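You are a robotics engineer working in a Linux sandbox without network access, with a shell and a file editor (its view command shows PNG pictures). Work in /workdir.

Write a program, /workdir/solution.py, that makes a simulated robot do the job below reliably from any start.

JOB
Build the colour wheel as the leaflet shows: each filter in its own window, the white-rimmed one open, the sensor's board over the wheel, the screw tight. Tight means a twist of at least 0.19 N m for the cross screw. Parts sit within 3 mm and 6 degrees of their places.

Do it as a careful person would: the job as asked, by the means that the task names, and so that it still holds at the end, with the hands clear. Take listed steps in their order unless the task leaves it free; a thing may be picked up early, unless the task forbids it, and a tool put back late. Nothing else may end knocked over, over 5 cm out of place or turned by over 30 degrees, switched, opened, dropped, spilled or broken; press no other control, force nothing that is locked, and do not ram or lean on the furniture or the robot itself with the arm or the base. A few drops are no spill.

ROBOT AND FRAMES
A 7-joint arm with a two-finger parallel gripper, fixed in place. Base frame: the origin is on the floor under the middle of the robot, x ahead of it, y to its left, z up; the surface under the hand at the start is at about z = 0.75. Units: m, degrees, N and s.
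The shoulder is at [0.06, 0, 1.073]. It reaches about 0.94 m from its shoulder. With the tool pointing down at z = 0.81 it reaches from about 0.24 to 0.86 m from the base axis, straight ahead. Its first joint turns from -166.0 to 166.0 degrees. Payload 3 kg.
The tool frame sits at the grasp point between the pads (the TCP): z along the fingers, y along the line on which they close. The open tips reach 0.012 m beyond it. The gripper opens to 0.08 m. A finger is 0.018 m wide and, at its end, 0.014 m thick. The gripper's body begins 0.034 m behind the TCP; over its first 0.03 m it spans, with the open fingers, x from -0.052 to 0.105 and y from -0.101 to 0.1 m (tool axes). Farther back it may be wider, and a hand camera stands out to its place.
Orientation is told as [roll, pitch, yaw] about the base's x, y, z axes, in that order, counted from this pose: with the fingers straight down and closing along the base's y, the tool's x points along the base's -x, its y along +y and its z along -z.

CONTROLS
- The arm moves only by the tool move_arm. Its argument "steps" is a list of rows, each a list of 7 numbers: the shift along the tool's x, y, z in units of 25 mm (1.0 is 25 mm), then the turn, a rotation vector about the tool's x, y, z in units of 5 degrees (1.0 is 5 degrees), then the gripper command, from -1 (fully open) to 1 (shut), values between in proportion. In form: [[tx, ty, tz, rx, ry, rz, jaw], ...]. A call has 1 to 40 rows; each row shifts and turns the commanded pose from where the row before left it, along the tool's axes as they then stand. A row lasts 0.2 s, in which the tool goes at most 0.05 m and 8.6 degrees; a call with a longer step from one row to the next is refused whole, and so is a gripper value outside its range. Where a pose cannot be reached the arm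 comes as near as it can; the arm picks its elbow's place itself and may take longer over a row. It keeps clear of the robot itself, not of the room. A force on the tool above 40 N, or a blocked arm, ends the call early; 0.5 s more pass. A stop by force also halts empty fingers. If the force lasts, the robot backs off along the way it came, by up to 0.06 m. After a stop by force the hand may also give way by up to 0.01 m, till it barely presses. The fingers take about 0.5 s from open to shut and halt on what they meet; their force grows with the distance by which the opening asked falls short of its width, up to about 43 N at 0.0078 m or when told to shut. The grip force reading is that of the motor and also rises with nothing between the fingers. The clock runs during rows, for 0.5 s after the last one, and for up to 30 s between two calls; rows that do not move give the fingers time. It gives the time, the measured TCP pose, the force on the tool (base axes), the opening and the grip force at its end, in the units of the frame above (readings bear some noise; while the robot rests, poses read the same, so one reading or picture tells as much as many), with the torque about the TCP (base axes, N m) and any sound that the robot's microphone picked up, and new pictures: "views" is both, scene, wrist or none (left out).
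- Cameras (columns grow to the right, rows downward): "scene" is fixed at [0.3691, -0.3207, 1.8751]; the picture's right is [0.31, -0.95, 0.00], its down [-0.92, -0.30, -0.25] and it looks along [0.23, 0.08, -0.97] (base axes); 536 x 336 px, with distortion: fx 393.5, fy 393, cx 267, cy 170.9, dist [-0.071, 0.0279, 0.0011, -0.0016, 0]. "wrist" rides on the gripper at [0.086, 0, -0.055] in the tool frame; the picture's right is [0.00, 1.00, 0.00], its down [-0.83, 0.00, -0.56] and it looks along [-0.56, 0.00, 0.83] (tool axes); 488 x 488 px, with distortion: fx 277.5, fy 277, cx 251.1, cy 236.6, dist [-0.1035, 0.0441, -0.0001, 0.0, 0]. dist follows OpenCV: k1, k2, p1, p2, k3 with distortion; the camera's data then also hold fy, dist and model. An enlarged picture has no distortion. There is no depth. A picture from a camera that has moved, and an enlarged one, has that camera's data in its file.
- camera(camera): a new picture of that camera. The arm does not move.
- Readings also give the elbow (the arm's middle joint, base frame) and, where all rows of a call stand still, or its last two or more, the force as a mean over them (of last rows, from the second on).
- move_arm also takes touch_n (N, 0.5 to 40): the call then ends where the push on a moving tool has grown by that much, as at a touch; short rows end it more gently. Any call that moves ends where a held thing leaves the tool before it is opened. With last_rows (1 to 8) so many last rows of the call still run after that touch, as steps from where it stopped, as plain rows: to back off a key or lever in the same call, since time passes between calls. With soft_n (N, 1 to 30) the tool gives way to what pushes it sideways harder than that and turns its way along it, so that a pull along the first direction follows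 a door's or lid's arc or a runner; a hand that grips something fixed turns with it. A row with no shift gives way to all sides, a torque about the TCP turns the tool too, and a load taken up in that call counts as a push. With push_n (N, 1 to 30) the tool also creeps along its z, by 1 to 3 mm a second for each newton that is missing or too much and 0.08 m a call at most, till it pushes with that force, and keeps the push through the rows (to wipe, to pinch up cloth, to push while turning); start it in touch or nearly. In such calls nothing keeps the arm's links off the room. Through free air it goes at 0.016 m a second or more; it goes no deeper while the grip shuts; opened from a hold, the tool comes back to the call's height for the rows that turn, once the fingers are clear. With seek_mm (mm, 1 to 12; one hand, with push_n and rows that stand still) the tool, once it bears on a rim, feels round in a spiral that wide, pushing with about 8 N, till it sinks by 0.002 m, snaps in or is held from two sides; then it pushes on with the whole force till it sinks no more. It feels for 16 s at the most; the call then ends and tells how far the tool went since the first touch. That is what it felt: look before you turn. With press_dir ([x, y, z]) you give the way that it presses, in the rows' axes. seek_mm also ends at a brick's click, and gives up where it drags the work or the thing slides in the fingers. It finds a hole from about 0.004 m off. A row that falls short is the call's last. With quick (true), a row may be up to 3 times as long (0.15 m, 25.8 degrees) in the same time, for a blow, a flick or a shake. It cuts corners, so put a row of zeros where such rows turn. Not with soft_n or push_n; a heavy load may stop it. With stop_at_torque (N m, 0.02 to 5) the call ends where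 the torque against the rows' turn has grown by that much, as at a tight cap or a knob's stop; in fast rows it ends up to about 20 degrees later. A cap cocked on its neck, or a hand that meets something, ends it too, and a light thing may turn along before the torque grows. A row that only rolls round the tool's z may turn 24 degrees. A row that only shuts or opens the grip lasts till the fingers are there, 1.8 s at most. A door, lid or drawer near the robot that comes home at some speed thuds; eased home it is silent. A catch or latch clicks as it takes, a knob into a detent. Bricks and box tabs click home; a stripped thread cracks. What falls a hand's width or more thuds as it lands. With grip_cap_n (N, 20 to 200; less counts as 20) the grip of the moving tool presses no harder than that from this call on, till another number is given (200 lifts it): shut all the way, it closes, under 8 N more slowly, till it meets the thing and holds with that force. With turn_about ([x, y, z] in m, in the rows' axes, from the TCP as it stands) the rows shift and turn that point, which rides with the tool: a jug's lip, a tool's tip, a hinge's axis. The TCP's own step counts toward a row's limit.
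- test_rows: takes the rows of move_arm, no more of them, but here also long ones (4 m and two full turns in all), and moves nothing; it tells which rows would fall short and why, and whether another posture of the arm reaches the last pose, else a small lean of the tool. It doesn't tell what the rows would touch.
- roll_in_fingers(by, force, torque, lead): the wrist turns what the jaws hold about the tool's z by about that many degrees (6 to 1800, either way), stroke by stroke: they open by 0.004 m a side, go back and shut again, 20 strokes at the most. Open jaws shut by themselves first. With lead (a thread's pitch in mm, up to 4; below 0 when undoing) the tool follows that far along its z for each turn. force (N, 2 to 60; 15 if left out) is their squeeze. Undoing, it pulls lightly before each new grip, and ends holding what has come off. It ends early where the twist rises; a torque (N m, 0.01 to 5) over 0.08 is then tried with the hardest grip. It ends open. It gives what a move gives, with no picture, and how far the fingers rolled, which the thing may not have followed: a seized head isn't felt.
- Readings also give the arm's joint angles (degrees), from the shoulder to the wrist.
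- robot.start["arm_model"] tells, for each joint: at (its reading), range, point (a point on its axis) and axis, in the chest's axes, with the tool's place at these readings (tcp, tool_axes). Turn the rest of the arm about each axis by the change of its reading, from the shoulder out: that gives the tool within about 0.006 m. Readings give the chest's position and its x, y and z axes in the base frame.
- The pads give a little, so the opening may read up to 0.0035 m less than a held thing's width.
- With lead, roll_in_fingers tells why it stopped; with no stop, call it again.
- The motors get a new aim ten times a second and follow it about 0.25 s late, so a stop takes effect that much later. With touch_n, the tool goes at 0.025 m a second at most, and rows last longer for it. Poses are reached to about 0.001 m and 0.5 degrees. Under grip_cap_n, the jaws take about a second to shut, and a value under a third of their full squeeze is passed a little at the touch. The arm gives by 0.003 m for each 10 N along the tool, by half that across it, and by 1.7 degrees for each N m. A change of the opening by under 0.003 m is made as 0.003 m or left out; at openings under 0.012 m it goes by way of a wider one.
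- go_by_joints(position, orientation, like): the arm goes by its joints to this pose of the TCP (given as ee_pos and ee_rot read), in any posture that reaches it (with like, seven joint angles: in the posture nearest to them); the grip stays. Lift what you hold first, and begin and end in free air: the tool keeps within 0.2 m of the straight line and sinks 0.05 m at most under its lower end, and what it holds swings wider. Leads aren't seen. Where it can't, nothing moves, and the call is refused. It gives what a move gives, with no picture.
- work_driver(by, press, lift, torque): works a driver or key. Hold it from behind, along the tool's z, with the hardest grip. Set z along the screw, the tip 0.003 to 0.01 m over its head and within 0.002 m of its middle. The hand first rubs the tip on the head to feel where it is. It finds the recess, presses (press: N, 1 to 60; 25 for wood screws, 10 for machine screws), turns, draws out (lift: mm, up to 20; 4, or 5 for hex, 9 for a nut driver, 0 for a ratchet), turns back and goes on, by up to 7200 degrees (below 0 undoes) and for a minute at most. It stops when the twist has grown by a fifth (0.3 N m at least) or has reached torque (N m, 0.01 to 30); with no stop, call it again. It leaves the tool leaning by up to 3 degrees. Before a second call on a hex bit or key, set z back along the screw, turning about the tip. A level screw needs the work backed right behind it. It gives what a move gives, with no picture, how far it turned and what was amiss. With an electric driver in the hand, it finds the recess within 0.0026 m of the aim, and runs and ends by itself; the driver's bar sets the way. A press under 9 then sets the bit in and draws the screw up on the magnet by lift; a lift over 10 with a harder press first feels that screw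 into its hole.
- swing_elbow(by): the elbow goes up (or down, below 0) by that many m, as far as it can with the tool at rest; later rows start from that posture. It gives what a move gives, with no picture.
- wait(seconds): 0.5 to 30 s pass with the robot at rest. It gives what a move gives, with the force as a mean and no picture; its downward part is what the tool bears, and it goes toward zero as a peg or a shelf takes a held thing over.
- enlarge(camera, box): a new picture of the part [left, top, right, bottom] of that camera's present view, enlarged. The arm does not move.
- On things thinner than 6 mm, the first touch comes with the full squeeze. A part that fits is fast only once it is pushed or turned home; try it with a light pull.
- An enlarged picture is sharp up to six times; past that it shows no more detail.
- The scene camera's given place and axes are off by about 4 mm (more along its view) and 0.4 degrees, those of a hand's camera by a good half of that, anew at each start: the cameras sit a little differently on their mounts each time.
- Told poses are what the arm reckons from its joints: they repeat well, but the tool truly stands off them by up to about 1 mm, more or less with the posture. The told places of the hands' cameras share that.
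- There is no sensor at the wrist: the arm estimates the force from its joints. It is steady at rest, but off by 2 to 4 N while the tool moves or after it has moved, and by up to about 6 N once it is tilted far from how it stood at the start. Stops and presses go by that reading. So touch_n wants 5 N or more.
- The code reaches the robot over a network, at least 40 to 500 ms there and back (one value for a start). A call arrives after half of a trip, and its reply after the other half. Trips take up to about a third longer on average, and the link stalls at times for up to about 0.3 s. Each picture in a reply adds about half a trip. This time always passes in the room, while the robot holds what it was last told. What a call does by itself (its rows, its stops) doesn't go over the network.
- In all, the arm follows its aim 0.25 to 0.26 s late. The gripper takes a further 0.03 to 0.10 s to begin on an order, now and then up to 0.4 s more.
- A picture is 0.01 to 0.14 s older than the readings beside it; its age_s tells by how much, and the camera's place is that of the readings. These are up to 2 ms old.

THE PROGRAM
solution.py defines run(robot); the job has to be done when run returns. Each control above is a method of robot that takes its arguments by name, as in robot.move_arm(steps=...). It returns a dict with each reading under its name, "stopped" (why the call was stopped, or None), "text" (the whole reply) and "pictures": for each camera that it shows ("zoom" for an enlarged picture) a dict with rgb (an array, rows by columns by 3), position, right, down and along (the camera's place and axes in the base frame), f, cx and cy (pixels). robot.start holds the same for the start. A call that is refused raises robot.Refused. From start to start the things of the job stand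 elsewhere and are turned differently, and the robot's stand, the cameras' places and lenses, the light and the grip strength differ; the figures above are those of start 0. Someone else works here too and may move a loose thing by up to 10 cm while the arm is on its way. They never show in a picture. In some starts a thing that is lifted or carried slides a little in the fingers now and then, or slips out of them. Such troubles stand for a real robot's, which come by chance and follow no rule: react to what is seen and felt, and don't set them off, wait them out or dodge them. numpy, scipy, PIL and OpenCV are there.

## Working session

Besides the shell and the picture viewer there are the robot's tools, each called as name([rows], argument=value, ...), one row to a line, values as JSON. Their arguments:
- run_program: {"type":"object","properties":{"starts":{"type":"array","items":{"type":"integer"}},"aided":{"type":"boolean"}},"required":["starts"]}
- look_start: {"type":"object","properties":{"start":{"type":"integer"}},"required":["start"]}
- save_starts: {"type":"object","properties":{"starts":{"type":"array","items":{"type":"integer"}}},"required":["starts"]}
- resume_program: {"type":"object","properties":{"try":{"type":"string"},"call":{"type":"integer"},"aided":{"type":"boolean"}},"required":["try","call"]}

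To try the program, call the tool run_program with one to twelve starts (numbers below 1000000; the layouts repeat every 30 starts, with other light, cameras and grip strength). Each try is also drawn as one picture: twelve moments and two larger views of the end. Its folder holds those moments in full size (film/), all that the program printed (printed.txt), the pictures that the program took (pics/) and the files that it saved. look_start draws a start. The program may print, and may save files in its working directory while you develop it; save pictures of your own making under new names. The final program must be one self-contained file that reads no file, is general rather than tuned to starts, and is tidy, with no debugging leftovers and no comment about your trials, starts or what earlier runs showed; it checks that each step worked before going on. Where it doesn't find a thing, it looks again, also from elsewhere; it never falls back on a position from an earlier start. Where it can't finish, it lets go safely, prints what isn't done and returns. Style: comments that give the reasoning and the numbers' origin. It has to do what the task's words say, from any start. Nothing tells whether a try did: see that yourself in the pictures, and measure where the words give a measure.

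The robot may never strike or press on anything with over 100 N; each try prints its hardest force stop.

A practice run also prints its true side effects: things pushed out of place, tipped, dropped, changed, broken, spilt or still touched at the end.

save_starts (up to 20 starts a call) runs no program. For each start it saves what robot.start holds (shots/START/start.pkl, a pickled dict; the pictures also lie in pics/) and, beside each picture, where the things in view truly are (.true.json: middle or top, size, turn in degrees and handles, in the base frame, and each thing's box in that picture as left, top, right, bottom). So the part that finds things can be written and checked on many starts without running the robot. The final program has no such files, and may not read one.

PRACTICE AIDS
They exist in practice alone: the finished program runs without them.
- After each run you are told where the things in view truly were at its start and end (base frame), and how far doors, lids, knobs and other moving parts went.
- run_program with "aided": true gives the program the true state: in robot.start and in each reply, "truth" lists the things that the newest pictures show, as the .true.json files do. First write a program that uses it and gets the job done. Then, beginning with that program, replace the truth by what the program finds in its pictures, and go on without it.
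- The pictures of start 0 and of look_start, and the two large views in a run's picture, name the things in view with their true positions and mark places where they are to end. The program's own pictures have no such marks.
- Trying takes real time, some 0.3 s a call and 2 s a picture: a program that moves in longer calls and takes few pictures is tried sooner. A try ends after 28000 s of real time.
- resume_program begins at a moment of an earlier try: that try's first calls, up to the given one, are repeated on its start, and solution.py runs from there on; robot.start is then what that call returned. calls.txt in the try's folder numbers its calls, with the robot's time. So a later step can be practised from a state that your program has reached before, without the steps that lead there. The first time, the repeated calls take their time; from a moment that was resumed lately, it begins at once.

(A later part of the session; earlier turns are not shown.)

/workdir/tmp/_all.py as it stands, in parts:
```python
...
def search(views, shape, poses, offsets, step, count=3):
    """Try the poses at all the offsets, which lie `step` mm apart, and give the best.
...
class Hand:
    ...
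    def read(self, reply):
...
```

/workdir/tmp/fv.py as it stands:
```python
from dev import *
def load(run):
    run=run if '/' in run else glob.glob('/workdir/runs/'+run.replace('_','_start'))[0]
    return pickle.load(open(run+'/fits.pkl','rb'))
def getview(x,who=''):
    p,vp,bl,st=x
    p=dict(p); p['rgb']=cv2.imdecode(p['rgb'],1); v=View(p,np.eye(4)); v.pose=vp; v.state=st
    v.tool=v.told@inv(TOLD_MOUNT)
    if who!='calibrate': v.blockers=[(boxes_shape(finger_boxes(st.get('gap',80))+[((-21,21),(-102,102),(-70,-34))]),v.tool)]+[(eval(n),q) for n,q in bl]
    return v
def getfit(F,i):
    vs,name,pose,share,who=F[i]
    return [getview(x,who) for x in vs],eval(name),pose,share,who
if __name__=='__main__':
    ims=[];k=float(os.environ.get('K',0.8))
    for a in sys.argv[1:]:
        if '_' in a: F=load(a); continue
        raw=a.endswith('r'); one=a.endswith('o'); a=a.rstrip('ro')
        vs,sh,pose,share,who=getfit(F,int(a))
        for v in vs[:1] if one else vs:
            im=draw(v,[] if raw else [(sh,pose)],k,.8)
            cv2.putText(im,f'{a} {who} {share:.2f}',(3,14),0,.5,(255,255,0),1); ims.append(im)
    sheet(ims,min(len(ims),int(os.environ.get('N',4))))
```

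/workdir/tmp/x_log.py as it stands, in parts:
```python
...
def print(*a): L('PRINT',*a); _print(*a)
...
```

```bash
cd /workdir && cat src/90_job.py; cat tmp/x_log.py tmp/mk.sh tmp/sh.sh tmp/ed.py
```

```text
# ----------------------------------------------------------------------------
# The job.
# ----------------------------------------------------------------------------

PITCH = 1.0             # the screw is an M6
TORQUE = 0.3            # N m; half as much again as the job asks for
FLATS = 28.0            # the jaws read 27.3 across the handle's flats and 31 across its corners


class Job(Handler):
    """Fits the parts and tightens the screw."""

    def __init__(self, robot):
        super().__init__(robot)
        self.driver_yaw = None      # of the handle's flats, once it has left its block
        self.tight = False
        self.straight = False

    def persist(self, name, step, *arguments):
        """Do a step; after a mishap, free the hand and do it afresh."""
        for attempt in range(6):
            try:
                if attempt:
                    self.free_hand()
                return step(*arguments)
            except (Trouble, self.robot.Refused) as trouble:
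                print(f"{name}: {trouble}")
        raise Trouble(f"gave up on the {name}")

    def free_hand(self):
        """Get the hand into free air with nothing in it."""
        self.rise(15 + (self.part.clear if self.part else 10))
        if self.part is not None:
            self.last_seen[self.part] = carry(self.hand.pose @ self.held, self.part.middle)
        if self.holds():
            self.park()
        self.part, self.held = None, np.eye(4)

    # The parts -------------------------------------------------------------

    def fetch(self, part):
        """Get the part into a grip that serves at its seat, setting it down between if need be.

        Nothing is gripped if it has fallen onto its seat by itself.
        """
        room = self.room
        for _ in range(4):
            pose = self.finder.find(part, self.last_seen.get(part))
            if room.accept(part, pose):
                return
            plain = self.choose_grip(pose, room.plain_grips(part, pose, (0, 8, -8, 18, -18),
                                                            room.seat(part)))
            grip = plain or self.choose_grip(pose, room.any_grips(part, pose))
            if grip is None:
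                break
            self.grasp(part, pose, grip)
            self.rise(12)
            self.measure_held()
            # The screw would topple on the table, and there is room to lean at its seat.
            if plain or part is SCREW and self.best_turn(room.seat(part)) is not None:
                return
            self.park()
        raise Trouble("the hand cannot get at it")

    def measure_seat(self):
        room, part = self.room, self.part
        mouth = carry(room.seat(part), UP * part.entry)
        if part in FILTERS.values():
            pose = self.measure_below(WHEEL.shape, room.pose_of(WHEEL), mouth, [2, 2, 1, 1, 1, 3],
                                      WHEEL_PLAY)
            if pose is None:
                raise Trouble("the wheel is not where it was")
            room.fitted[WHEEL] = inv(room.seat(WHEEL)) @ pose
        else:
            pose = self.measure_below(STAND, room.stand, mouth, [2, 2, 1, 0.3, 0.3, 0.4])
            if pose is None:
                raise Trouble("the stand is not where it was")
            room.stand = pose

    def place(self):
        """Lower the held part onto its seat, and aim anew if it catches on the way."""
        room, part = self.room, self.part
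        turned = self.best_turn(room.seat(part))
        if turned is None:
            raise Trouble("the arm cannot bring it to its place as it is held")

        def tool_at(height):
            return room.seat(part) @ shift(z=height) @ turned @ inv(self.held)

        self.go(tool_at(part.clear + 12))
        for _ in range(3):
            self.measure_held()
            self.measure_seat()
            self.steer(tool_at(part.clear + 6), 2.0)
            self.steer(tool_at(part.entry + 2.5))
            short = self.lower(tool_at(-0.5))
            if short < 3.5:     # whatever catches does so at least 6 mm up
                return
            self.rise(part.clear + 12 - short)
        raise Trouble(f"it catches {short:.0f} mm above its seat")

    def install(self, part):
        finder = self.finder
        self.fetch(part)
        if part in self.room.fitted:
            return
        self.place()
        pose = self.hand.pose @ self.held
        self.let_go(part, pose)
        seated = upright(*self.room.seat(part)[:3, 3], yaw_of(pose))
        if not (finder.inspect(part, seated, [finder.close_up(part, seated)])
                or finder.inspect(part, seated, finder.look_round(carry(seated, part.middle),
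                                                                  part.extent + 10))):
            raise Trouble("it is not on its seat")

    def fit_parts(self, parts):
        for part in parts:
            self.finder.record(STAND, self.room.stand)
            self.persist(part.name, self.install, part)

    def refit(self, parts):
        """Look the build over, and fit those of the parts again that have been disturbed."""
        for part in set(self.finder.review()) & set(parts):
            print(f"{part.name}: it is no longer on its seat")
            del self.room.fitted[part]
            self.persist(part.name, self.install, part)

    def straighten(self):
        """Turn the wheel to the middle of its play, so that the open window faces the front.

        The shut fingers push from the gap over that window, which is 14 degrees wider on
        each side than they are.
        """
        hand, room, push = self.hand, self.room, 14.0
        for attempt in range(5):
            before = yaw_of(room.fitted[WHEEL])
            self.finder.review()
            askew = yaw_of(room.fitted[WHEEL])
            self.straight = abs(askew) < 1.5
            if self.straight:
                return
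            if attempt:
                push = np.clip(push + askew * np.sign(before), 11, 18)
            # 56 mm from the shaft, they pass the retaining disc by 3 mm.
            inside = max((tool_pose([0, -56, 64 + TIP], yaw) for yaw in (0, 180)),
                         key=lambda tool: room.ease(shift(z=20) @ room.stand @ tool, 0))
            arc = [room.stand @ turn(z=angle) @ inside
                   for angle in np.linspace(askew, -push * np.sign(askew), 8)]
            hand.opening = 0
            self.go(shift(z=22) @ arc[0])
            self.steer(arc[0], 1.0)
            hand.move(arc, pace=2, rest=2, touch_n=8)
            hand.move([arc[4], shift(z=25) @ arc[4]], pace=6, rest=2)
        raise Trouble("it does not stay straight")

    # The screw -------------------------------------------------------------

    def measure_screw(self):
        """How far the screw has gone into its thread."""
        room = self.room
        views = self.finder.look_round(carry(room.seat(SCREW), HEAD * UP), 20)
        depths = [room.seat(SCREW) @ shift(z=-depth) for depth in np.arange(-1, 7, 0.5)]
        guesses = search(views, SCREW.shape, depths, grid(2, 0.5), 0.5, 1)
        if not guesses or not self.finder.inspect(SCREW, guesses[0], views):
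            room.fitted.pop(SCREW, None)
            raise Trouble("it is not in its hole")
        return -room.fitted[SCREW][2, 3]

    def start_screw(self):
        """Roll the screw in with the fingertips, so that it stands firm for the screwdriver.

        Three turns leave them 2 mm above the retaining disc, which they would drag round.
        """
        hand, room = self.hand, self.room
        if SCREW not in room.fitted:
            self.install(SCREW)
        pose = room.pose_of(SCREW)
        turns = 3 + min(0, room.fitted.pop(SCREW)[2, 3]) / PITCH
        if turns > 1:
            pose = upright(*pose[:3, 3], bearing(pose[:3, 3] - hand.shoulder))
            pose = self.reach_round(SCREW, pose, Grip(SCREW, hand.easy_twist, rise=HEAD - SCREW.tips))
            hand.read(self.robot.roll_in_fingers(by=float(360 * turns), lead=PITCH))
            hand.restart_aim()
            self.let_go(SCREW, pose)
        if self.measure_screw() < 1.5 * PITCH:
            raise Trouble("it has not taken the thread")

    def find_driver(self):
        room, finder = self.room, self.finder
        last_seen = self.last_seen.get(DRIVER)
        in_holder = HOLDER in room.fixtures and last_seen is not None and length(
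            (last_seen - room.fixtures[HOLDER][:3, 3])[:2]) < 30
        for socket in (HOLDER, BLOCK) if in_holder else (BLOCK, HOLDER):
            pose = finder.find_socket(socket, self.driver_yaw)
            if pose is not None:
                break
        room.fixtures.pop(DRIVER.shape, None)
        return finder.find(DRIVER, last_seen) if pose is None else pose

    def feel_for_flats(self):
        """Turn the jaws round the standing screwdriver till they close on two flats."""
        hand = self.hand
        for _ in range(6):
            if hand.gap < FLATS:
                return
            hand.set_jaw(DRIVER.width + PLAY)
            hand.move([hand.aim @ turn(z=10)], rest=1)
            hand.set_jaw(0)

    def fetch_driver(self, leans, seat=None):
        """Get the screwdriver into a plain grip with one of the leans.

        If it stands too far out for that, or has fallen, it is first stood in the screw holder.
        """
        hand, room = self.hand, self.room
        for _ in range(3):
            pose = self.find_driver()
            plain = self.choose_grip(pose, room.plain_grips(DRIVER, pose, leans, seat))
            grip = plain or self.choose_grip(pose, room.any_grips(DRIVER, pose))
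            if grip is None:
                break
            room.fixtures[DRIVER.shape] = pose
            if not plain:
                self.finder.find_socket(HOLDER, 0)
            self.grasp(DRIVER, pose, grip)
            del room.fixtures[DRIVER.shape]
            if plain and seat is None:
                self.feel_for_flats()
            way_out = pose[:3, 2] if tilt_of(pose) < 15 else UP
            hand.move([shift(*(DRIVER.clear + 12) * way_out) @ hand.aim], pace=8, rest=2)
            self.measure_held()
            if plain:
                return
            self.stow_driver(HOLDER)
        raise Trouble("the hand cannot get at it")

    def driver_seat(self, socket):
        return upright(*self.room.fixtures[socket][:2, 3], TABLE + SOCKETS[socket][1])

    def stow_driver(self, socket):
        """Stand the screwdriver in a hole. It is let go only when its tip is at the bottom."""
        hand, room = self.hand, self.room
        name, bottom, mouth = SOCKETS[socket]
        depth = mouth - bottom
        turned = self.best_turn(self.driver_seat(socket))
        if turned is None:
            raise Trouble(f"the arm cannot bring it to the {name} as it is held")

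        def tool_at(height, aside=np.zeros(3)):
            return shift(*(aside + height * UP)) @ self.driver_seat(socket) @ turned @ inv(self.held)

        self.go(tool_at(depth + 14))
        self.measure_held()
        if abs(lean_of(inv(self.held))) < 35:       # beyond this the hole is out of the picture
            seen = self.measure_below(socket, room.fixtures[socket],
                                      carry(room.fixtures[socket], mouth * UP), [2, 2, 0, 0, 0, 1])
            room.fixtures[socket] = room.fixtures[socket] if seen is None else seen
        # The pointed tip finds the hole from 2 mm off. If it misses, feel about, mostly along
        # the way that the camera faces, where it judges the tip's place worst.
        across = hand.pose[:3, 1]
        spots = sorted(grid(7.5, 2.5, np.array([np.cross(across, UP), across])),
                       key=lambda spot: length(spot) + abs(spot @ across))
        for aside in spots[:17]:
            self.steer(tool_at(depth + 6, aside), 0.6)
            short = self.lower(tool_at(-7)) - 7
            if abs(short + 1) < 3.5 or not self.holds():
                break
            self.rise(depth + 6 - short)
        else:
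            raise Trouble(f"it does not go into the {name}")
        pose = self.driver_seat(socket) @ turned
        if socket is HOLDER:
            # It would fall to one side in the shallow hole. Lean it gently to the near side.
            near = 3 * heading(bearing(pose[:3, 3] - hand.shoulder) - 90)
            leaning = shift(*pose[:3, 3]) @ turn(*near) @ shift(*-pose[:3, 3])
            hand.move([leaning @ hand.aim], pace=3, rest=2)
            pose = leaning @ pose
        self.let_go(DRIVER, pose)
        room.fixtures[DRIVER.shape], self.driver_yaw = pose, yaw_of(pose)

    def aim_driver(self):
        """Hold the tip 5 mm above the screw, which is found by the disc round it."""
        hand, room = self.hand, self.room
        head = carry(room.pose_of(SCREW), SCREW.height * UP)
        tool = hand.posed(head, 0, np.zeros(3))

        def tool_at(height):
            return shift(*(head + height * UP - carry(tool, self.held[:3, 3]))) @ tool

        self.go(tool_at(18))
        self.measure_held()
        disc = self.measure_below(DISC.shape, room.pose_of(DISC), head, [2, 2, 0.3, 0, 0, 0])
        if disc is not None:
            head[:2] = carry(disc, DISC.height * UP)[:2]
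        self.steer(tool_at(5), 0.6)

    def tighten(self):
        """Turn the screw till, with the bit set in afresh, it stands the torque without turning."""
        hand = self.hand
        self.fetch_driver([0])
        for _ in range(8):
            self.aim_driver()
            if length(self.held[:2, 3]) > 6 or hand.gap > FLATS + 2:
                self.finder.look_over(self.room.fixtures[HOLDER][:3, 3])
                self.stow_driver(HOLDER)        # it has slid or rolled in the fingers
                self.fetch_driver([0])
                continue
            reply = hand.read(self.robot.work_driver(by=3600, press=10, lift=4, torque=TORQUE))
            hand.restart_aim()
            self.rise(20)
            if "twist" in (reply["stopped"] or "") and reply["turned"] < 20:
                self.tight = True
                return
        raise Trouble("the screw does not come tight")

    def return_driver(self):
        """Put it back into its block, by way of the holder if that takes a leaning grip."""
        if self.part is DRIVER and self.best_turn(self.driver_seat(BLOCK)) is None:
            self.stow_driver(HOLDER)
        if self.part is None:
            self.fetch_driver(range(0, 65, 4), self.driver_seat(BLOCK))
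        self.stow_driver(BLOCK)

    # The whole -------------------------------------------------------------

    def build(self):
        """The leaflet's steps, in their order."""
        self.hand.calibrate()
        self.finder.survey()
        self.finder.align_camera()
        self.fit_parts(PARTS[:PARTS.index(DISC)])
        self.refit(FILTERS.values())        # the disc will lock them in
        self.fit_parts([DISC, SCREW])
        self.persist(SCREW.name, self.start_screw)
        self.finder.record(STAND, self.room.stand)
        self.finder.record(BLOCK, self.room.fixtures.get(BLOCK, self.room.stand))
        self.persist(DRIVER.name, self.tighten)
        try:
            self.persist(DRIVER.name, self.return_driver)
        except Trouble:
            print("The screwdriver is not back in its block.")
            self.free_hand()
        self.tight = self.measure_screw() > SCREW_TRAVEL - 1.2
        self.fit_parts([FAN, SENSOR])
        self.persist(WHEEL.name, self.straighten)
        self.refit([FAN, SENSOR])

    def finish(self):
        """Put down what is held, take the hand clear and tell what is not done."""
        room, off_seat = self.room, []
        if room.stand is not None:
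            try:
                self.free_hand()
            except Trouble:     # as a last resort, let it down onto whatever is below
                self.lower(shift(z=TABLE))
                self.let_go(self.part, self.hand.pose @ self.held)
            off_seat = self.finder.review()
            self.finder.look_over(room.stand[:3, 3])
        undone = [f"the {part.name} is not on its seat" for part in PARTS
                  if part not in room.fitted or part in off_seat]
        undone += ["the screw is not tight"] * (not self.tight)
        undone += ["the wheel is not turned straight"] * (not self.straight)
        print("Not done: " + "; ".join(undone) + "." if undone else "The colour wheel is built.")


def run(robot):
    job = Job(robot)
    try:
        job.build()
    except (Trouble, robot.Refused) as trouble:
        print(f"Stopped: {trouble}")
    job.finish()
# ---- development logging ----
import time as _time, pickle as _pickle, sys as _sys, traceback as _tb
_LOG=open('log.txt','w',buffering=1); _ST={'t':0,'pic':0,'call':0}
def _f(v):
    if isinstance(v,np.ndarray):
        if v.shape==(4,4): return '['+' '.join('%.2f'%x for x in as_six(v))+']'
        return '('+' '.join('%.1f'%x for x in v.ravel()[:6])+')'
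    if isinstance(v,Part): return v.name
    if isinstance(v,Blob): return 'blob(%.0f %.0f d%.0f)'%(*v.place[:2],v.size)
    if isinstance(v,(float,np.floating)): return '%.2f'%v
    if isinstance(v,(tuple,list)): return ','.join(_f(x) for x in v[:4])
    if isinstance(v,(View,Job,Hand,Room,Shape)): return ''
    return str(v)
def L(*a): _LOG.write('%6.1f c%d '%(_ST['t'],_ST['call'])+' '.join(_f(x) for x in a)+'\n')
_print=print
def print(*a): L('PRINT',*a); _print(*a)
def _wrap(cls,name,extra=None):
    if not hasattr(cls,name): return
    f=getattr(cls,name)
    def g(self,*a,**k):
        r=f(self,*a,**k); L(name,*a,'->',r,*(extra(self,a,r) if extra else [])); return r
    setattr(cls,name,g)
_FITS=[]
def _name(shape):
    for k,v in list(globals().items()):
        if v is shape: return k
        if isinstance(v,Part) and v.shape is shape: return k+'.shape'
    for k,v in FILTERS.items():
        if v.shape is shape: return 'FILTERS["%s"].shape'%k
    return 'open_pads()'
def _wrapfit(name):
    f=globals()[name]
    def g(views,shape,*a,**k):
        r=f(views,shape,*a,**k); who=_sys._getframe(1).f_code.co_name
        if not who.startswith('<') and r[0] is not None:
            L('  fit#%d'%len(_FITS),who,_name(shape),r[1],r[0]); _FITS.append(([(v.picture,v.pose,[(_name(s),p) for s,p in v.blockers[1:]],v.state) for v in views[:3]],_name(shape),r[0],r[1],who))
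        return r
    globals()[name]=g
_wrapfit('fit'); _wrapfit('best_fit')
_vi=View.__init__
def _vinit(self,picture,c):
    _vi(self,picture,c); self.picture={**picture,'rgb':cv2.imencode('.png',np.asarray(picture['rgb'],np.uint8))[1]}; self.state=dict(_ST)
View.__init__=_vinit
View.__getstate__=lambda s:{k:v for k,v in s.__dict__.items() if k not in('tone','picture')}
_CL=[c for c in list(globals().values()) if isinstance(c,type) and c.__name__ in ('Job','Finder','Handler','Assembly','Screwing','Fitter')]
_w1=_wrap
def _wrap(cls,name,extra=None):
    for c in (_CL if cls is Job else [cls]):
        if name in c.__dict__: _w1(c,name,extra)
for _n in ('recognise','pin_down','find','find_socket','place','park','lower','tighten','review','measure_screw','straighten','best_turn'): _wrap(Job,_n)
_gi=Grip.__init__
def _ginit(s,part,*a,**k): _gi(s,part,*a,**k); s.n=[int(x) for x in a]
Grip.__init__=_ginit; Grip.__str__=lambda s:''
_wrap(Job,'choose_grip',lambda s,a,r:['GRIP',repr(r.n),'twist',s.hand.twist(a[0]@r.tool),'spare',s.hand.spare_reach(a[0]@r.tool),'clear',s.room.clearance(a[0]@r.tool,r.opening)] if r is not None else [])
_wrap(Job,'measure_held',lambda s,a,r:[FINGERS_DOWN@s.held,'gap',s.hand.gap])
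_wrap(Job,'steer',lambda s,a,r:['miss',inv(a[0])@s.hand.pose])
_wrap(Room,'accept',lambda s,a,r:['off',inv(s.seat(a[0]))@a[1]])
_wrap(Hand,'align',lambda s,a,r:[s.correction])
_wrap(Job,'survey',lambda s,a,r:[s.room.stand]+list(s.room.fixtures.values())+s.room.blobs)
_wrap(Hand,'calibrate',lambda s,a,r:[s.correction])
def _names():
    d={}
    for k,v in list(globals().items()):
        if isinstance(v,(Shape,Part)): d[k]=v
        if isinstance(v,Part): d[k+'.shape']=v.shape
        if isinstance(v,type) and v.__module__==Job.__module__: d[k]=v
    d.update({'F'+k:v for k,v in FILTERS.items()}); d.update({'FS'+k:v.shape for k,v in FILTERS.items()}); return d
def save_state(job):
    ids={id(v):k for k,v in _names().items()}
    class P(_pickle.Pickler):
        def persistent_id(s,o): return 'robot' if isinstance(o,_Robot) else ids.get(id(o))
    with open('state_%d.pkl'%_ST['call'],'wb') as f: P(f).dump((job,job.hand.robot.start))
def load_state(robot,f):
    d=_names(); d['robot']=robot
    class U(_pickle.Unpickler):
        def persistent_load(s,k): return d[k]
    job,robot.start=U(open('/workdir/runs/'+f,'rb')).load(); _ST['call']=int(f.split('_')[-1][:-4]); return job
def _mark(name):
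    for c in _CL:
        if name in c.__dict__:
            def g(self,*a,_f=getattr(c,name),**k):
                L('>>>',name,*a); save_state(self); return _f(self,*a,**k)
            setattr(c,name,g)
for _n in ('install','start_screw','aim_driver','tighten','stow_driver','fetch_driver','straighten','free_hand','place'): _mark(_n)
class _Robot:
    def __init__(s,r): s._r=r
    def __getattr__(s,n):
        f=getattr(s._r,n)
        if n in('start','Refused'): return f
        def g(**k):
            o=f(**k); _ST['call']+=1; _ST['t']=o.get('time',_ST['t'])
            if 'finger_gap' in o: _ST['gap']=1000*o['finger_gap']
            if n=='test_rows': L('    test',repr(o.get('would fall short'))[:100],o['text'][:200].replace('\n',' | '))
            elif 'ee_pos' in o:
                std=('time','ee_pos','ee_rot','contact_force','ft_torque','finger_gap','gripper_force','joint','elbow','chest','mean force','mean torque','hardest','stops so')
                rest=' | '.join(l for l in o['text'].split('\n') if not l.startswith(std))
                L('    '+n[:4],len(k.get('steps',[])),{a:b for a,b in k.items() if a!='steps'} or '',1000*np.array(o['ee_pos']),np.array(o['ee_rot']),'F',np.array(o['contact_force']),'gap %.1f'%(1000*o['finger_gap']),rest,'J',' '.join('%.0f'%q for q in o['joint angles']))
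            return o
        return g
_run=run
def run(robot):
    try: _run(_Robot(robot))
    except Exception: L(_tb.format_exc()); _print('CRASH',_tb.format_exc()[-150:])
    finally:
        _pickle.dump(_FITS,open('fits.pkl','wb')); L('END cpu',_time.process_time())
#!/bin/bash
# mk.sh run/state "python code"
printf "def run(robot):\n    job=load_state(robot,'$1'); h=job.hand; room=job.room\n    $2\n" > /workdir/tmp/x_res.py
cd /workdir; python3 build.py tmp/x_res.py tmp/x_log.py
#!/bin/bash
# sh.sh run from-pattern nlines [exclude] [width] [occurrence]
awk -v pat="$2" -v occ=${6:-1} '$0~pat{n++} n>=occ' /workdir/runs/${1/_/_start}/log.txt | sed -E 's/ +/ /g; s/stopped in row ([0-9]+): the force.*got/STOP\1/; s/; the commanded pose is now the measured one//; s/(accept [a-z ]*)\[[^]]*\]/\1/; s/(choose_grip|lower|steer|best_turn) \[[^]]*\]/\1/' | grep -vE "${4:-xxxx}" | head -$3 | cut -c1-${5:-190}
def sub(f,a,b):
    import glob
    f=glob.glob('/workdir/src/%s*'%f)[0] if '/' not in f else f
    s=open(f).read(); assert s.count(a)==1,(f,a,s.count(a)); open(f,'w').write(s.replace(a,b))


def between(f,a,b,new):
    import glob
    f=glob.glob('/workdir/src/%s*'%f)[0] if '/' not in f else f
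    s=open(f).read(); i=s.index(a); j=s.index(b,i) if b else len(s); open(f,'w').write(s[:i]+new+s[j:])
```

```bash
cd /workdir && tmp/sh.sh 029_9 ">>> install cross" 70 "test|accept" 170
```

```text
 626.0 c328 >>> install cross screw
 631.2 c329 move 18 (615.7 264.2 1075.3) (0.3 14.9 25.9) F (0.8 -3.2 1.3) gap 34.2 J 43 23 -21 86 7 88 -5
 631.2 c331 fit#90 recognise SCREW.shape 0.80 [580.23 247.45 748.56 0.00 0.00 0.00]
 631.2 c331 recognise cross screw (580.5 247.6 750.0) -> [580.15 247.40 750.00 0.00 0.00 0.00]
 631.2 c331 find cross screw None -> [580.15 247.40 750.00 0.00 0.00 0.00]
 631.2 c332 choose_grip ,,, -> GRIP [130, 0] twist 59.56 spare 222.88 clear 26.00
 639.1 c333 move 19 (580.0 245.0 786.3) (0.3 0.0 129.9) F (1.2 -2.9 -1.2) gap 21.3 J 30 32 -5 120 5 28 -108
 639.1 c334 fit#91 confirm SCREW.shape 0.81 [580.57 245.94 749.15 0.00 0.00 0.00]
 641.5 c335 move 3 {'touch_n': 12} (581.1 245.0 786.3) (0.3 0.0 129.9) F (0.3 -2.9 -0.9) gap 21.3 J 30 32 -5 120 5 28 -108
 641.5 c335 steer 2.00 -> None miss [-0.06 0.03 -0.00 -0.30 -0.00 0.10]
 643.4 c336 move 5 {'touch_n': 12} (581.2 244.6 773.1) (-0.1 -0.1 129.9) F (0.1 -3.8 -0.2) gap 21.3 J 30 34 -4 120 6 26 -109
 643.4 c336 steer 0.60 -> None miss [0.31 0.21 0.40 0.10 -0.10 0.10]
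 645.0 c337 move 2 (581.2 244.6 773.4) (-0.2 0.0 129.9) F (0.3 -3.0 0.0) gap 9.5 J 30 34 -4 120 6 26 -109
 646.7 c338 move 4 (581.6 244.8 785.2) (-0.2 0.0 129.9) F (0.0 -1.9 0.1) gap 9.5 J 30 32 -4 120 5 27 -108
 646.7 c339 fit#92 measure_held SCREW.shape 0.77 [581.65 246.67 761.14 3.34 -3.26 0.05]
 646.7 c339 measure_held -> None [1.10 -1.11 -23.53 -1.94 -5.31 -129.83] gap 9.50
 646.7 c339 >>> place
 646.7 c340 best_turn -> [0.00 0.00 0.00 0.00 0.00 10.00]
 652.7 c341 move 18 (477.4 475.5 870.3) (4.7 0.0 95.1) F (0.0 -4.4 0.2) gap 9.5 J 54 31 -7 105 9 48 -53
 652.7 c342 fit#93 measure_held SCREW.shape 0.84 [476.23 476.90 846.19 0.29 0.46 -34.80]
 652.7 c342 measure_held -> None [1.38 -1.11 -23.77 -1.80 -5.31 -129.82] gap 9.50
 652.7 c344 fit#94 measure_below STAND 0.90 [475.83 477.53 750.04 0.11 0.34 -44.99]
 657.2 c345 move 4 {'touch_n': 12} (477.4 475.6 864.2) (4.7 0.0 95.1) F (1.3 -3.8 1.6) gap 9.5 J 54 32 -7 105 9 47 -53
 657.2 c345 steer 2.00 -> None miss [-0.62 0.31 0.19 -0.01 -0.23 -0.18]
 659.0 c346 move 4 {'touch_n': 12} (477.7 475.4 858.9) (4.7 0.5 95.1) F (-0.5 -2.5 0.9) gap 9.5 J 54 32 -7 105 9 47 -53
 659.0 c346 steer -> None miss [-0.37 0.02 -0.03 -0.01 0.27 -0.14]
 661.3 c347 move 8 {'touch_n': 8} (478.2 475.2 855.7) (4.7 0.5 95.1) F (0.5 -3.3 1.3) gap 9.5 STOP6 J 54 33 -7 105 9 47 -53
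 661.3 c347 lower -> 6.83
 663.0 c348 move 4 (477.7 475.4 869.2) (4.7 0.5 95.1) F (-1.7 -2.6 0.4) gap 9.5 J 54 31 -7 105 8 48 -53
 663.0 c349 fit#95 measure_held SCREW.shape 0.84 [476.64 476.03 845.09 -1.27 -0.25 -34.80]
 663.0 c349 measure_held -> None [0.97 -1.12 -23.73 -3.21 -4.74 -129.86] gap 9.50
 663.0 c351 fit#96 measure_below STAND 0.92 [475.84 477.34 749.80 0.11 0.34 -44.97]
 667.4 c352 move 4 {'touch_n': 12} (478.0 474.3 864.7) (4.7 -1.2 94.7) F (-0.1 -3.7 0.3) gap 9.5 J 53 31 -6 106 10 46 -54
 667.4 c352 steer 2.00 -> None miss [0.44 -0.09 -0.64 0.07 -0.25 0.22]
 669.2 c353 move 4 {'touch_n': 12} (477.9 474.5 858.7) (4.7 -1.2 94.7) F (0.6 -2.6 1.6) gap 9.5 J 53 32 -6 106 10 45 -54
 669.2 c353 steer -> None miss [0.26 -0.08 -0.14 0.07 -0.25 0.22]
 671.3 c354 move 8 {'touch_n': 8} (478.0 474.4 855.9) (4.7 -1.2 94.7) F (0.3 -3.2 2.3) gap 9.5 STOP6 J 53 32 -6 106 10 45 -54
 671.3 c354 lower -> 7.32
 673.1 c355 move 4 (477.9 474.7 869.5) (4.7 -1.2 94.7) F (0.3 -2.7 -1.9) gap 9.5 J 53 31 -6 106 10 46 -53
 673.1 c356 fit#97 measure_held SCREW.shape 0.86 [476.45 475.83 845.15 0.02 0.12 -35.21]
 673.1 c356 measure_held -> None [0.83 -1.15 -23.71 -3.69 -4.68 -129.87] gap 9.50
 673.1 c358 fit#98 measure_below STAND 0.89 [475.65 477.49 749.80 0.11 0.34 -44.99]
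 677.5 c359 move 4 {'touch_n': 12} (477.2 474.5 863.3) (4.7 -1.1 95.2) F (0.0 -2.4 1.1) gap 9.5 J 53 31 -6 106 10 46 -54
 677.5 c359 steer 2.00 -> None miss [0.36 0.40 0.77 0.18 0.26 -0.26]
 679.2 c360 move 4 {'touch_n': 12} (477.2 474.5 858.5) (4.7 -1.1 95.2) F (-0.8 -3.6 1.4) gap 9.5 J 53 32 -5 106 10 45 -54
 680.7 c361 move 3 {'touch_n': 12} (477.2 475.8 858.5) (4.7 -1.1 95.2) F (-0.5 -3.2 0.7) gap 9.5 J 53 32 -5 106 10 45 -54
 682.3 c362 move 3 {'touch_n': 12} (477.3 474.7 858.6) (4.7 -1.1 95.2) F (-1.1 -3.0 0.7) gap 9.5 J 53 32 -5 106 10 45 -54
 683.8 c363 move 3 {'touch_n': 12} (477.2 474.6 858.5) (4.7 -1.1 95.2) F (-1.1 -2.9 0.7) gap 9.5 J 53 32 -5 106 10 45 -54
 685.4 c364 move 3 {'touch_n': 12} (477.3 474.6 858.6) (4.7 -1.1 95.2) F (-1.1 -2.9 0.7) gap 9.5 J 53 32 -5 106 10 45 -54
 685.4 c364 steer -> None miss [0.27 0.34 -0.03 0.18 0.26 -0.26]
 687.7 c365 move 8 {'touch_n': 8} (477.3 476.5 849.4) (4.7 -1.1 95.1) F (-0.7 -1.4 0.6) gap 9.5 STOP7 J 53 33 -5 106 10 44 -54
 687.7 c365 lower -> 0.85
 687.7 c365 place -> None
 689.3 c366 move 2 (477.3 476.5 849.4) (4.7 -1.1 95.2) F (-1.0 -2.4 0.0) gap 20.7 J 53 33 -5 106 10 44 -54
 691.0 c367 move 4 (477.0 476.5 870.0) (4.7 -1.1 95.2) F (-1.0 -2.4 -0.3) gap 20.7 J 53 31 -5 106 9 46 -53
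 691.0 c368 fit#99 inspect SCREW.shape 0.83 [475.69 478.02 824.83 0.23 0.35 -34.87]
 691.0 c368 >>> start_screw
 693.9 c369 move 5 (476.4 476.8 862.1) (0.0 -0.2 93.8) F (0.1 -4.2 -0.5) gap 20.7 J 56 30 -7 109 6 41 -49
 693.9 c370 fit#100 confirm SCREW.shape 0.82 [476.20 477.84 824.69 0.00 0.00 48.99]
 696.3 c371 move 3 {'touch_n': 12} (476.3 476.8 862.1) (0.0 -0.2 93.8) F (0.1 -4.2 -0.5) gap 20.7 J 56 30 -7 109 6 41 -49
 696.3 c371 steer 2.00 -> None miss [0.05 0.50 -0.26 0.00 -0.20 0.19]
 698.3 c372 move 5 {'touch_n': 12} (477.4 476.7 850.6) (0.0 -0.1 94.4) F (0.0 -4.2 0.5) gap 20.7 J 55 32 -7 108 6 40 -49
 699.8 c373 move 3 {'touch_n': 12} (477.4 476.7 850.6) (0.0 -0.1 94.4) F (0.0 -4.2 0.5) gap 20.7 J 55 32 -7 108 6 40 -49
 701.4 c374 move 3 {'touch_n': 12} (476.1 476.6 851.7) (0.0 -0.1 94.4) F (0.6 -3.1 0.5) gap 20.7 J 55 32 -7 109 6 40 -49
 702.9 c375 move 3 {'touch_n': 12} (477.5 476.6 850.7) (0.0 -0.1 94.4) F (0.1 -3.6 1.5) gap 20.7 J 55 32 -7 108 6 40 -49
 704.5 c376 move 3 {'touch_n': 12} (477.5 476.6 850.7) (0.0 -0.1 94.4) F (0.1 -3.5 1.4) gap 20.7 J 55 32 -7 108 6 40 -49
 704.5 c376 steer 0.60 -> None miss [0.33 -0.69 0.24 -0.00 -0.10 -0.41]
 764.7 c377 roll 0 {'by': 1080.0, 'lead': 1.0} (476.7 477.3 849.8) (0.2 0.4 -87.5) F (-0.7 -2.0 2.3) gap 17.1 fingers rolled: 1080.0 | strokes: 7 J 80 37 -33 108 28 43 11
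 766.2 c378 move 2 (476.7 477.3 849.8) (0.2 0.4 -87.5) F (-0.7 -2.0 2.4) gap 27.2 J 80 37 -33 108 28 43 118
 768.0 c379 move 4 (476.3 476.7 867.5) (0.2 0.4 -87.5) F (0.6 -2.3 0.5) gap 27.2 J 80 35 -34 108 27 45 119
```

```bash
cd /workdir && tmp/sh.sh 029_12 ">>> install cooling" 32 "test|accept" 170
```

```text
2521.6 c1144 >>> install cooling fan
2525.8 c1145 move 17 (770.4 62.8 1075.4) (0.1 15.2 5.1) F (3.3 -2.6 -0.2) gap 80.1 J -4 57 30 31 -23 111 6
2525.8 c1147 fit#198 recognise FAN.shape 0.95 [945.81 76.55 750.81 0.00 0.00 53.53]
2525.8 c1147 recognise cooling fan (945.2 76.3 750.0) -> [946.30 76.59 750.00 0.00 0.00 53.53]
2525.8 c1147 find cooling fan None -> [946.30 76.59 750.00 0.00 0.00 53.53]
2525.8 c1147 choose_grip -> None
2525.8 c1148 choose_grip ,,, -> GRIP [90, -48, -12, 2, 6, 0] twist 95.73 spare 6.71 clear 5.22
2537.9 c1149 move 38 (933.0 84.5 789.6) (-5.7 47.9 143.8) F (3.4 1.0 3.7) gap 54.0 J -0 80 18 43 -81 36 -89
2537.9 c1150 fit#199 confirm FAN.shape 0.97 [945.00 75.55 750.74 0.00 0.00 53.49]
2539.4 c1151 move 3 {'touch_n': 12} (931.4 83.5 790.7) (-6.5 47.9 143.2) F (3.4 0.8 4.1) gap 54.0 J -1 79 18 44 -81 35 -88
2539.4 c1151 steer 2.00 -> None miss [-0.38 0.00 -0.16 0.29 -0.08 0.20]
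2541.3 c1152 move 7 {'touch_n': 12} (931.8 83.3 769.4) (-5.7 48.0 143.7) F (1.8 0.9 2.6) gap 54.0 J 0 84 18 38 -80 35 -90
2541.3 c1152 steer 0.60 -> None miss [0.05 -0.05 0.06 -0.14 -0.01 -0.14]
2542.5 c1153 move 2 (932.1 83.3 769.5) (-5.9 48.1 143.5) F (1.2 -0.5 4.9) gap 41.1 J 0 84 18 38 -80 35 -90
2543.9 c1154 move 4 (931.2 83.5 781.1) (-5.8 48.0 143.7) F (3.4 -0.3 2.5) gap 41.1 J -0 81 18 42 -81 35 -89
2543.9 c1155 fit#200 measure_held FAN.shape 0.96 [944.44 75.25 762.93 -0.06 0.52 54.06]
2543.9 c1155 measure_held -> None [3.40 1.60 -23.05 42.27 -33.22 -85.97] gap 41.10
2548.0 c1157 move 15 (772.0 100.6 780.9) (0.2 48.0 97.0) F (3.1 3.1 2.4) gap 41.1 J 7 64 19 67 -66 79 -48
2550.3 c1158 move 9 {'touch_n': 8} (771.9 100.9 770.4) (0.2 48.0 97.0) F (0.5 1.0 2.8) gap 41.1 STOP9 J 7 66 18 66 -66 78 -48
2550.3 c1158 lower -> 2.74
2551.5 c1159 move 2 (772.0 100.8 770.4) (0.1 48.0 97.0) F (0.7 0.9 2.5) gap 51.0 J 7 66 18 66 -66 78 -48
2553.1 c1160 move 5 (772.2 100.6 796.5) (0.1 48.0 97.0) F (-0.1 0.7 1.2) gap 51.0 J 7 62 19 68 -66 79 -49
2553.1 c1160 park -> None
2557.3 c1161 move 18 (768.7 85.1 1075.2) (-0.1 14.7 7.0) F (2.2 -0.1 1.0) gap 51.0 J -3 54 26 35 -20 108 5
2561.8 c1163 move 17 (771.6 86.5 829.7) (0.0 0.0 -68.2) F (2.9 0.0 0.4) gap 80.1 J -5 48 15 84 -14 50 83
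2565.3 c1165 move 14 (771.7 86.9 829.7) (-0.1 0.3 6.6) F (2.9 -0.1 1.7) gap 80.1 J -14 51 28 83 -27 52 15
2568.8 c1167 move 14 (771.7 86.5 829.2) (-0.3 0.0 81.8) F (2.5 -0.1 -0.3) gap 80.1 J -23 56 40 83 -40 56 -54
2568.8 c1168 fit#201 pin_down FAN.shape 0.95 [773.71 85.24 750.65 0.13 -0.16 3.23]
2568.8 c1168 pin_down cooling fan (773.4 86.2 750.0) -> [773.71 85.24 750.65 0.13 -0.16 3.23]
2568.8 c1168 find cooling fan (773.8 85.4 759.0) -> [773.71 85.24 750.65 0.13 -0.16 3.23]
2568.8 c1169 choose_grip ,,, -> GRIP [90, 0] twist 41.43 spare 81.33 clear 26.00
2584.4 c1170 move 7 (773.1 86.0 785.9) (-0.1 0.0 93.3) F (2.6 -0.7 1.4) gap 51.0 J -22 61 39 81 -43 54 -65
```

```bash
cd /workdir && tmp/sh.sh 029_12 "c1170 " 24 "test|accept" 170
```

```text
2584.4 c1170 move 7 (773.1 86.0 785.9) (-0.1 0.0 93.3) F (2.6 -0.7 1.4) gap 51.0 J -22 61 39 81 -43 54 -65
2584.4 c1171 fit#202 confirm FAN.shape 0.99 [773.85 85.16 750.97 0.13 -0.16 3.11]
2585.8 c1172 move 3 {'touch_n': 12} (773.1 86.0 786.0) (-0.1 0.0 93.3) F (2.5 -0.6 1.3) gap 51.0 J -22 61 39 81 -43 54 -65
2585.8 c1172 steer 2.00 -> None miss [-0.46 -0.41 0.14 -0.07 0.12 -0.19]
2587.6 c1173 move 6 {'touch_n': 12} (771.9 85.0 766.4) (-0.2 -0.4 93.3) F (2.0 -0.6 1.0) gap 51.0 J -22 63 38 80 -44 52 -65
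2588.8 c1174 move 3 {'touch_n': 12} (772.4 85.9 766.4) (-0.3 -0.4 93.3) F (2.3 -0.7 0.8) gap 51.0 J -22 63 38 80 -44 52 -65
2588.8 c1174 steer 0.60 -> None miss [-0.40 0.29 0.02 0.13 -0.28 -0.19]
2590.1 c1175 move 2 (772.3 85.8 766.3) (-0.2 -0.4 93.3) F (2.5 -0.7 1.1) gap 40.8 J -22 63 38 80 -44 52 -65
2591.5 c1176 move 4 (772.4 85.7 778.7) (-0.2 -0.4 93.3) F (2.9 -1.3 0.5) gap 0.0 stopped in row 4: the held thing left the tool J -22 62 39 81 -43 53 -65
2591.5 c1176 PRINT cooling fan: it is not in the fingers
2591.5 c1176 >>> free_hand
2593.1 c1177 move 5 (771.9 86.1 802.1) (-0.2 -0.4 93.3) F (2.7 -0.4 1.3) gap 0.0 J -23 59 40 82 -42 54 -66
2593.1 c1177 >>> install cooling fan
2597.3 c1178 move 18 (768.5 85.2 1074.7) (0.2 15.1 6.8) F (3.2 -0.5 0.7) gap 0.0 J -2 57 28 30 -22 111 5
2602.0 c1180 move 17 (772.0 86.1 829.2) (0.0 0.1 -68.1) F (2.1 -1.7 2.2) gap 80.1 J -8 49 19 84 -18 50 85
2605.5 c1182 move 14 (772.1 85.2 829.3) (-0.3 0.0 6.9) F (4.4 0.9 0.7) gap 80.1 J -17 52 31 83 -31 53 16
2609.1 c1184 move 14 (772.1 86.8 828.9) (0.0 0.0 81.9) F (1.6 0.4 0.5) gap 80.1 J -24 57 42 82 -42 57 -54
2609.1 c1185 fit#203 pin_down FAN.shape 0.95 [773.52 85.08 750.49 0.09 -0.08 3.32]
2609.1 c1185 pin_down cooling fan (773.0 86.0 750.0) -> [773.52 85.08 750.49 0.09 -0.08 3.32]
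2609.1 c1185 find cooling fan (773.4 85.4 794.3) -> [773.52 85.08 750.49 0.09 -0.08 3.32]
2609.1 c1186 choose_grip ,,, -> GRIP [90, 0] twist 41.53 spare 81.21 clear 26.00
2629.2 c1187 move 7 (772.6 85.6 786.1) (-0.2 -0.4 93.3) F (2.9 -0.8 3.0) gap 51.0 J -24 62 41 81 -45 54 -64
2629.2 c1188 fit#204 confirm FAN.shape 0.99 [773.62 85.07 751.02 0.09 -0.08 3.22]
2630.6 c1189 move 3 {'touch_n': 12} (772.6 85.7 786.2) (0.1 0.1 93.3) F (2.7 -0.7 1.9) gap 51.0 J -24 62 41 80 -45 55 -64
```

```bash
cd /workdir && cat > tmp/scr.py <<'E'
import re,glob,numpy as np,sys
name=sys.argv[1]
for f in sorted(glob.glob('/workdir/runs/0[2-9]*/log.txt')):
    L=open(f).read().split('\n'); on=False; mv=[]
    for l in L:
        if '>>> install' in l or '>>> start_s' in l or '>>> tighten' in l: on=('install' in l and re.search(name,l))
        m=re.search(r'move \d+ .*?\(([-\d. ]+)\) \(([-\d. ]+)\) F',l)
        if m: mv.append(np.array((m[1]+' '+m[2]).split(),float))
        if on and ' lower ' in l:
            a,b=mv[-2],mv[-1]; y=np.radians(b[5]); d=b[:2]-a[:2]
            print(f.split('/')[3],'short',l.split('->')[1],'drawn fwd %.1f side %.1f'%(d@[np.cos(y),np.sin(y)],d@[-np.sin(y),np.cos(y)]),'rot',b[3:])
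E
python3 tmp/scr.py cross; K=1 python3 tmp/fv.py 029_9 93 95 97
```

```text
022_start14 short  0.69 drawn fwd 0.4 side -0.2 rot [ 4.  -0.2 40.4]
022_start26 short  -0.88 drawn fwd 0.2 side 0.3 rot [ 2.6 37.5 86.6]
025_start42 short  1.35 drawn fwd 1.1 side -0.1 rot [ 1.6  0.  30. ]
025_start52 short  0.86 drawn fwd 0.7 side 0.2 rot [-0.3 -9.8 19.6]
027_start12 short  0.89 drawn fwd 0.6 side 0.6 rot [-2.   0.1 29.9]
027_start26 short  0.32 drawn fwd 0.2 side 0.9 rot [ 3.6 49.2 90.8]
027_start29 short  6.93 drawn fwd 0.5 side 0.1 rot [-5.   0.  85.5]
027_start29 short  0.98 drawn fwd 1.4 side -0.4 rot [-5.3  0.4 85. ]
027_start3 short  0.68 drawn fwd 0.3 side -0.4 rot [ 4.7  0.2 69.9]
027_start7 short  1.03 drawn fwd 0.9 side -0.2 rot [-3.9  0.6 30.1]
027_start9 short  0.58 drawn fwd 2.0 side -0.1 rot [-4.5  0.1 94.9]
029_start12 short  0.81 drawn fwd 1.0 side -0.2 rot [ 3.9  0.4 30.1]
029_start9 short  6.83 drawn fwd -0.2 side -0.5 rot [ 4.7  0.5 95.1]
029_start9 short  7.32 drawn fwd -0.1 side -0.1 rot [ 4.7 -1.2 94.7]
029_start9 short  0.85 drawn fwd 1.9 side -0.2 rot [ 4.7 -1.1 95.1]
```

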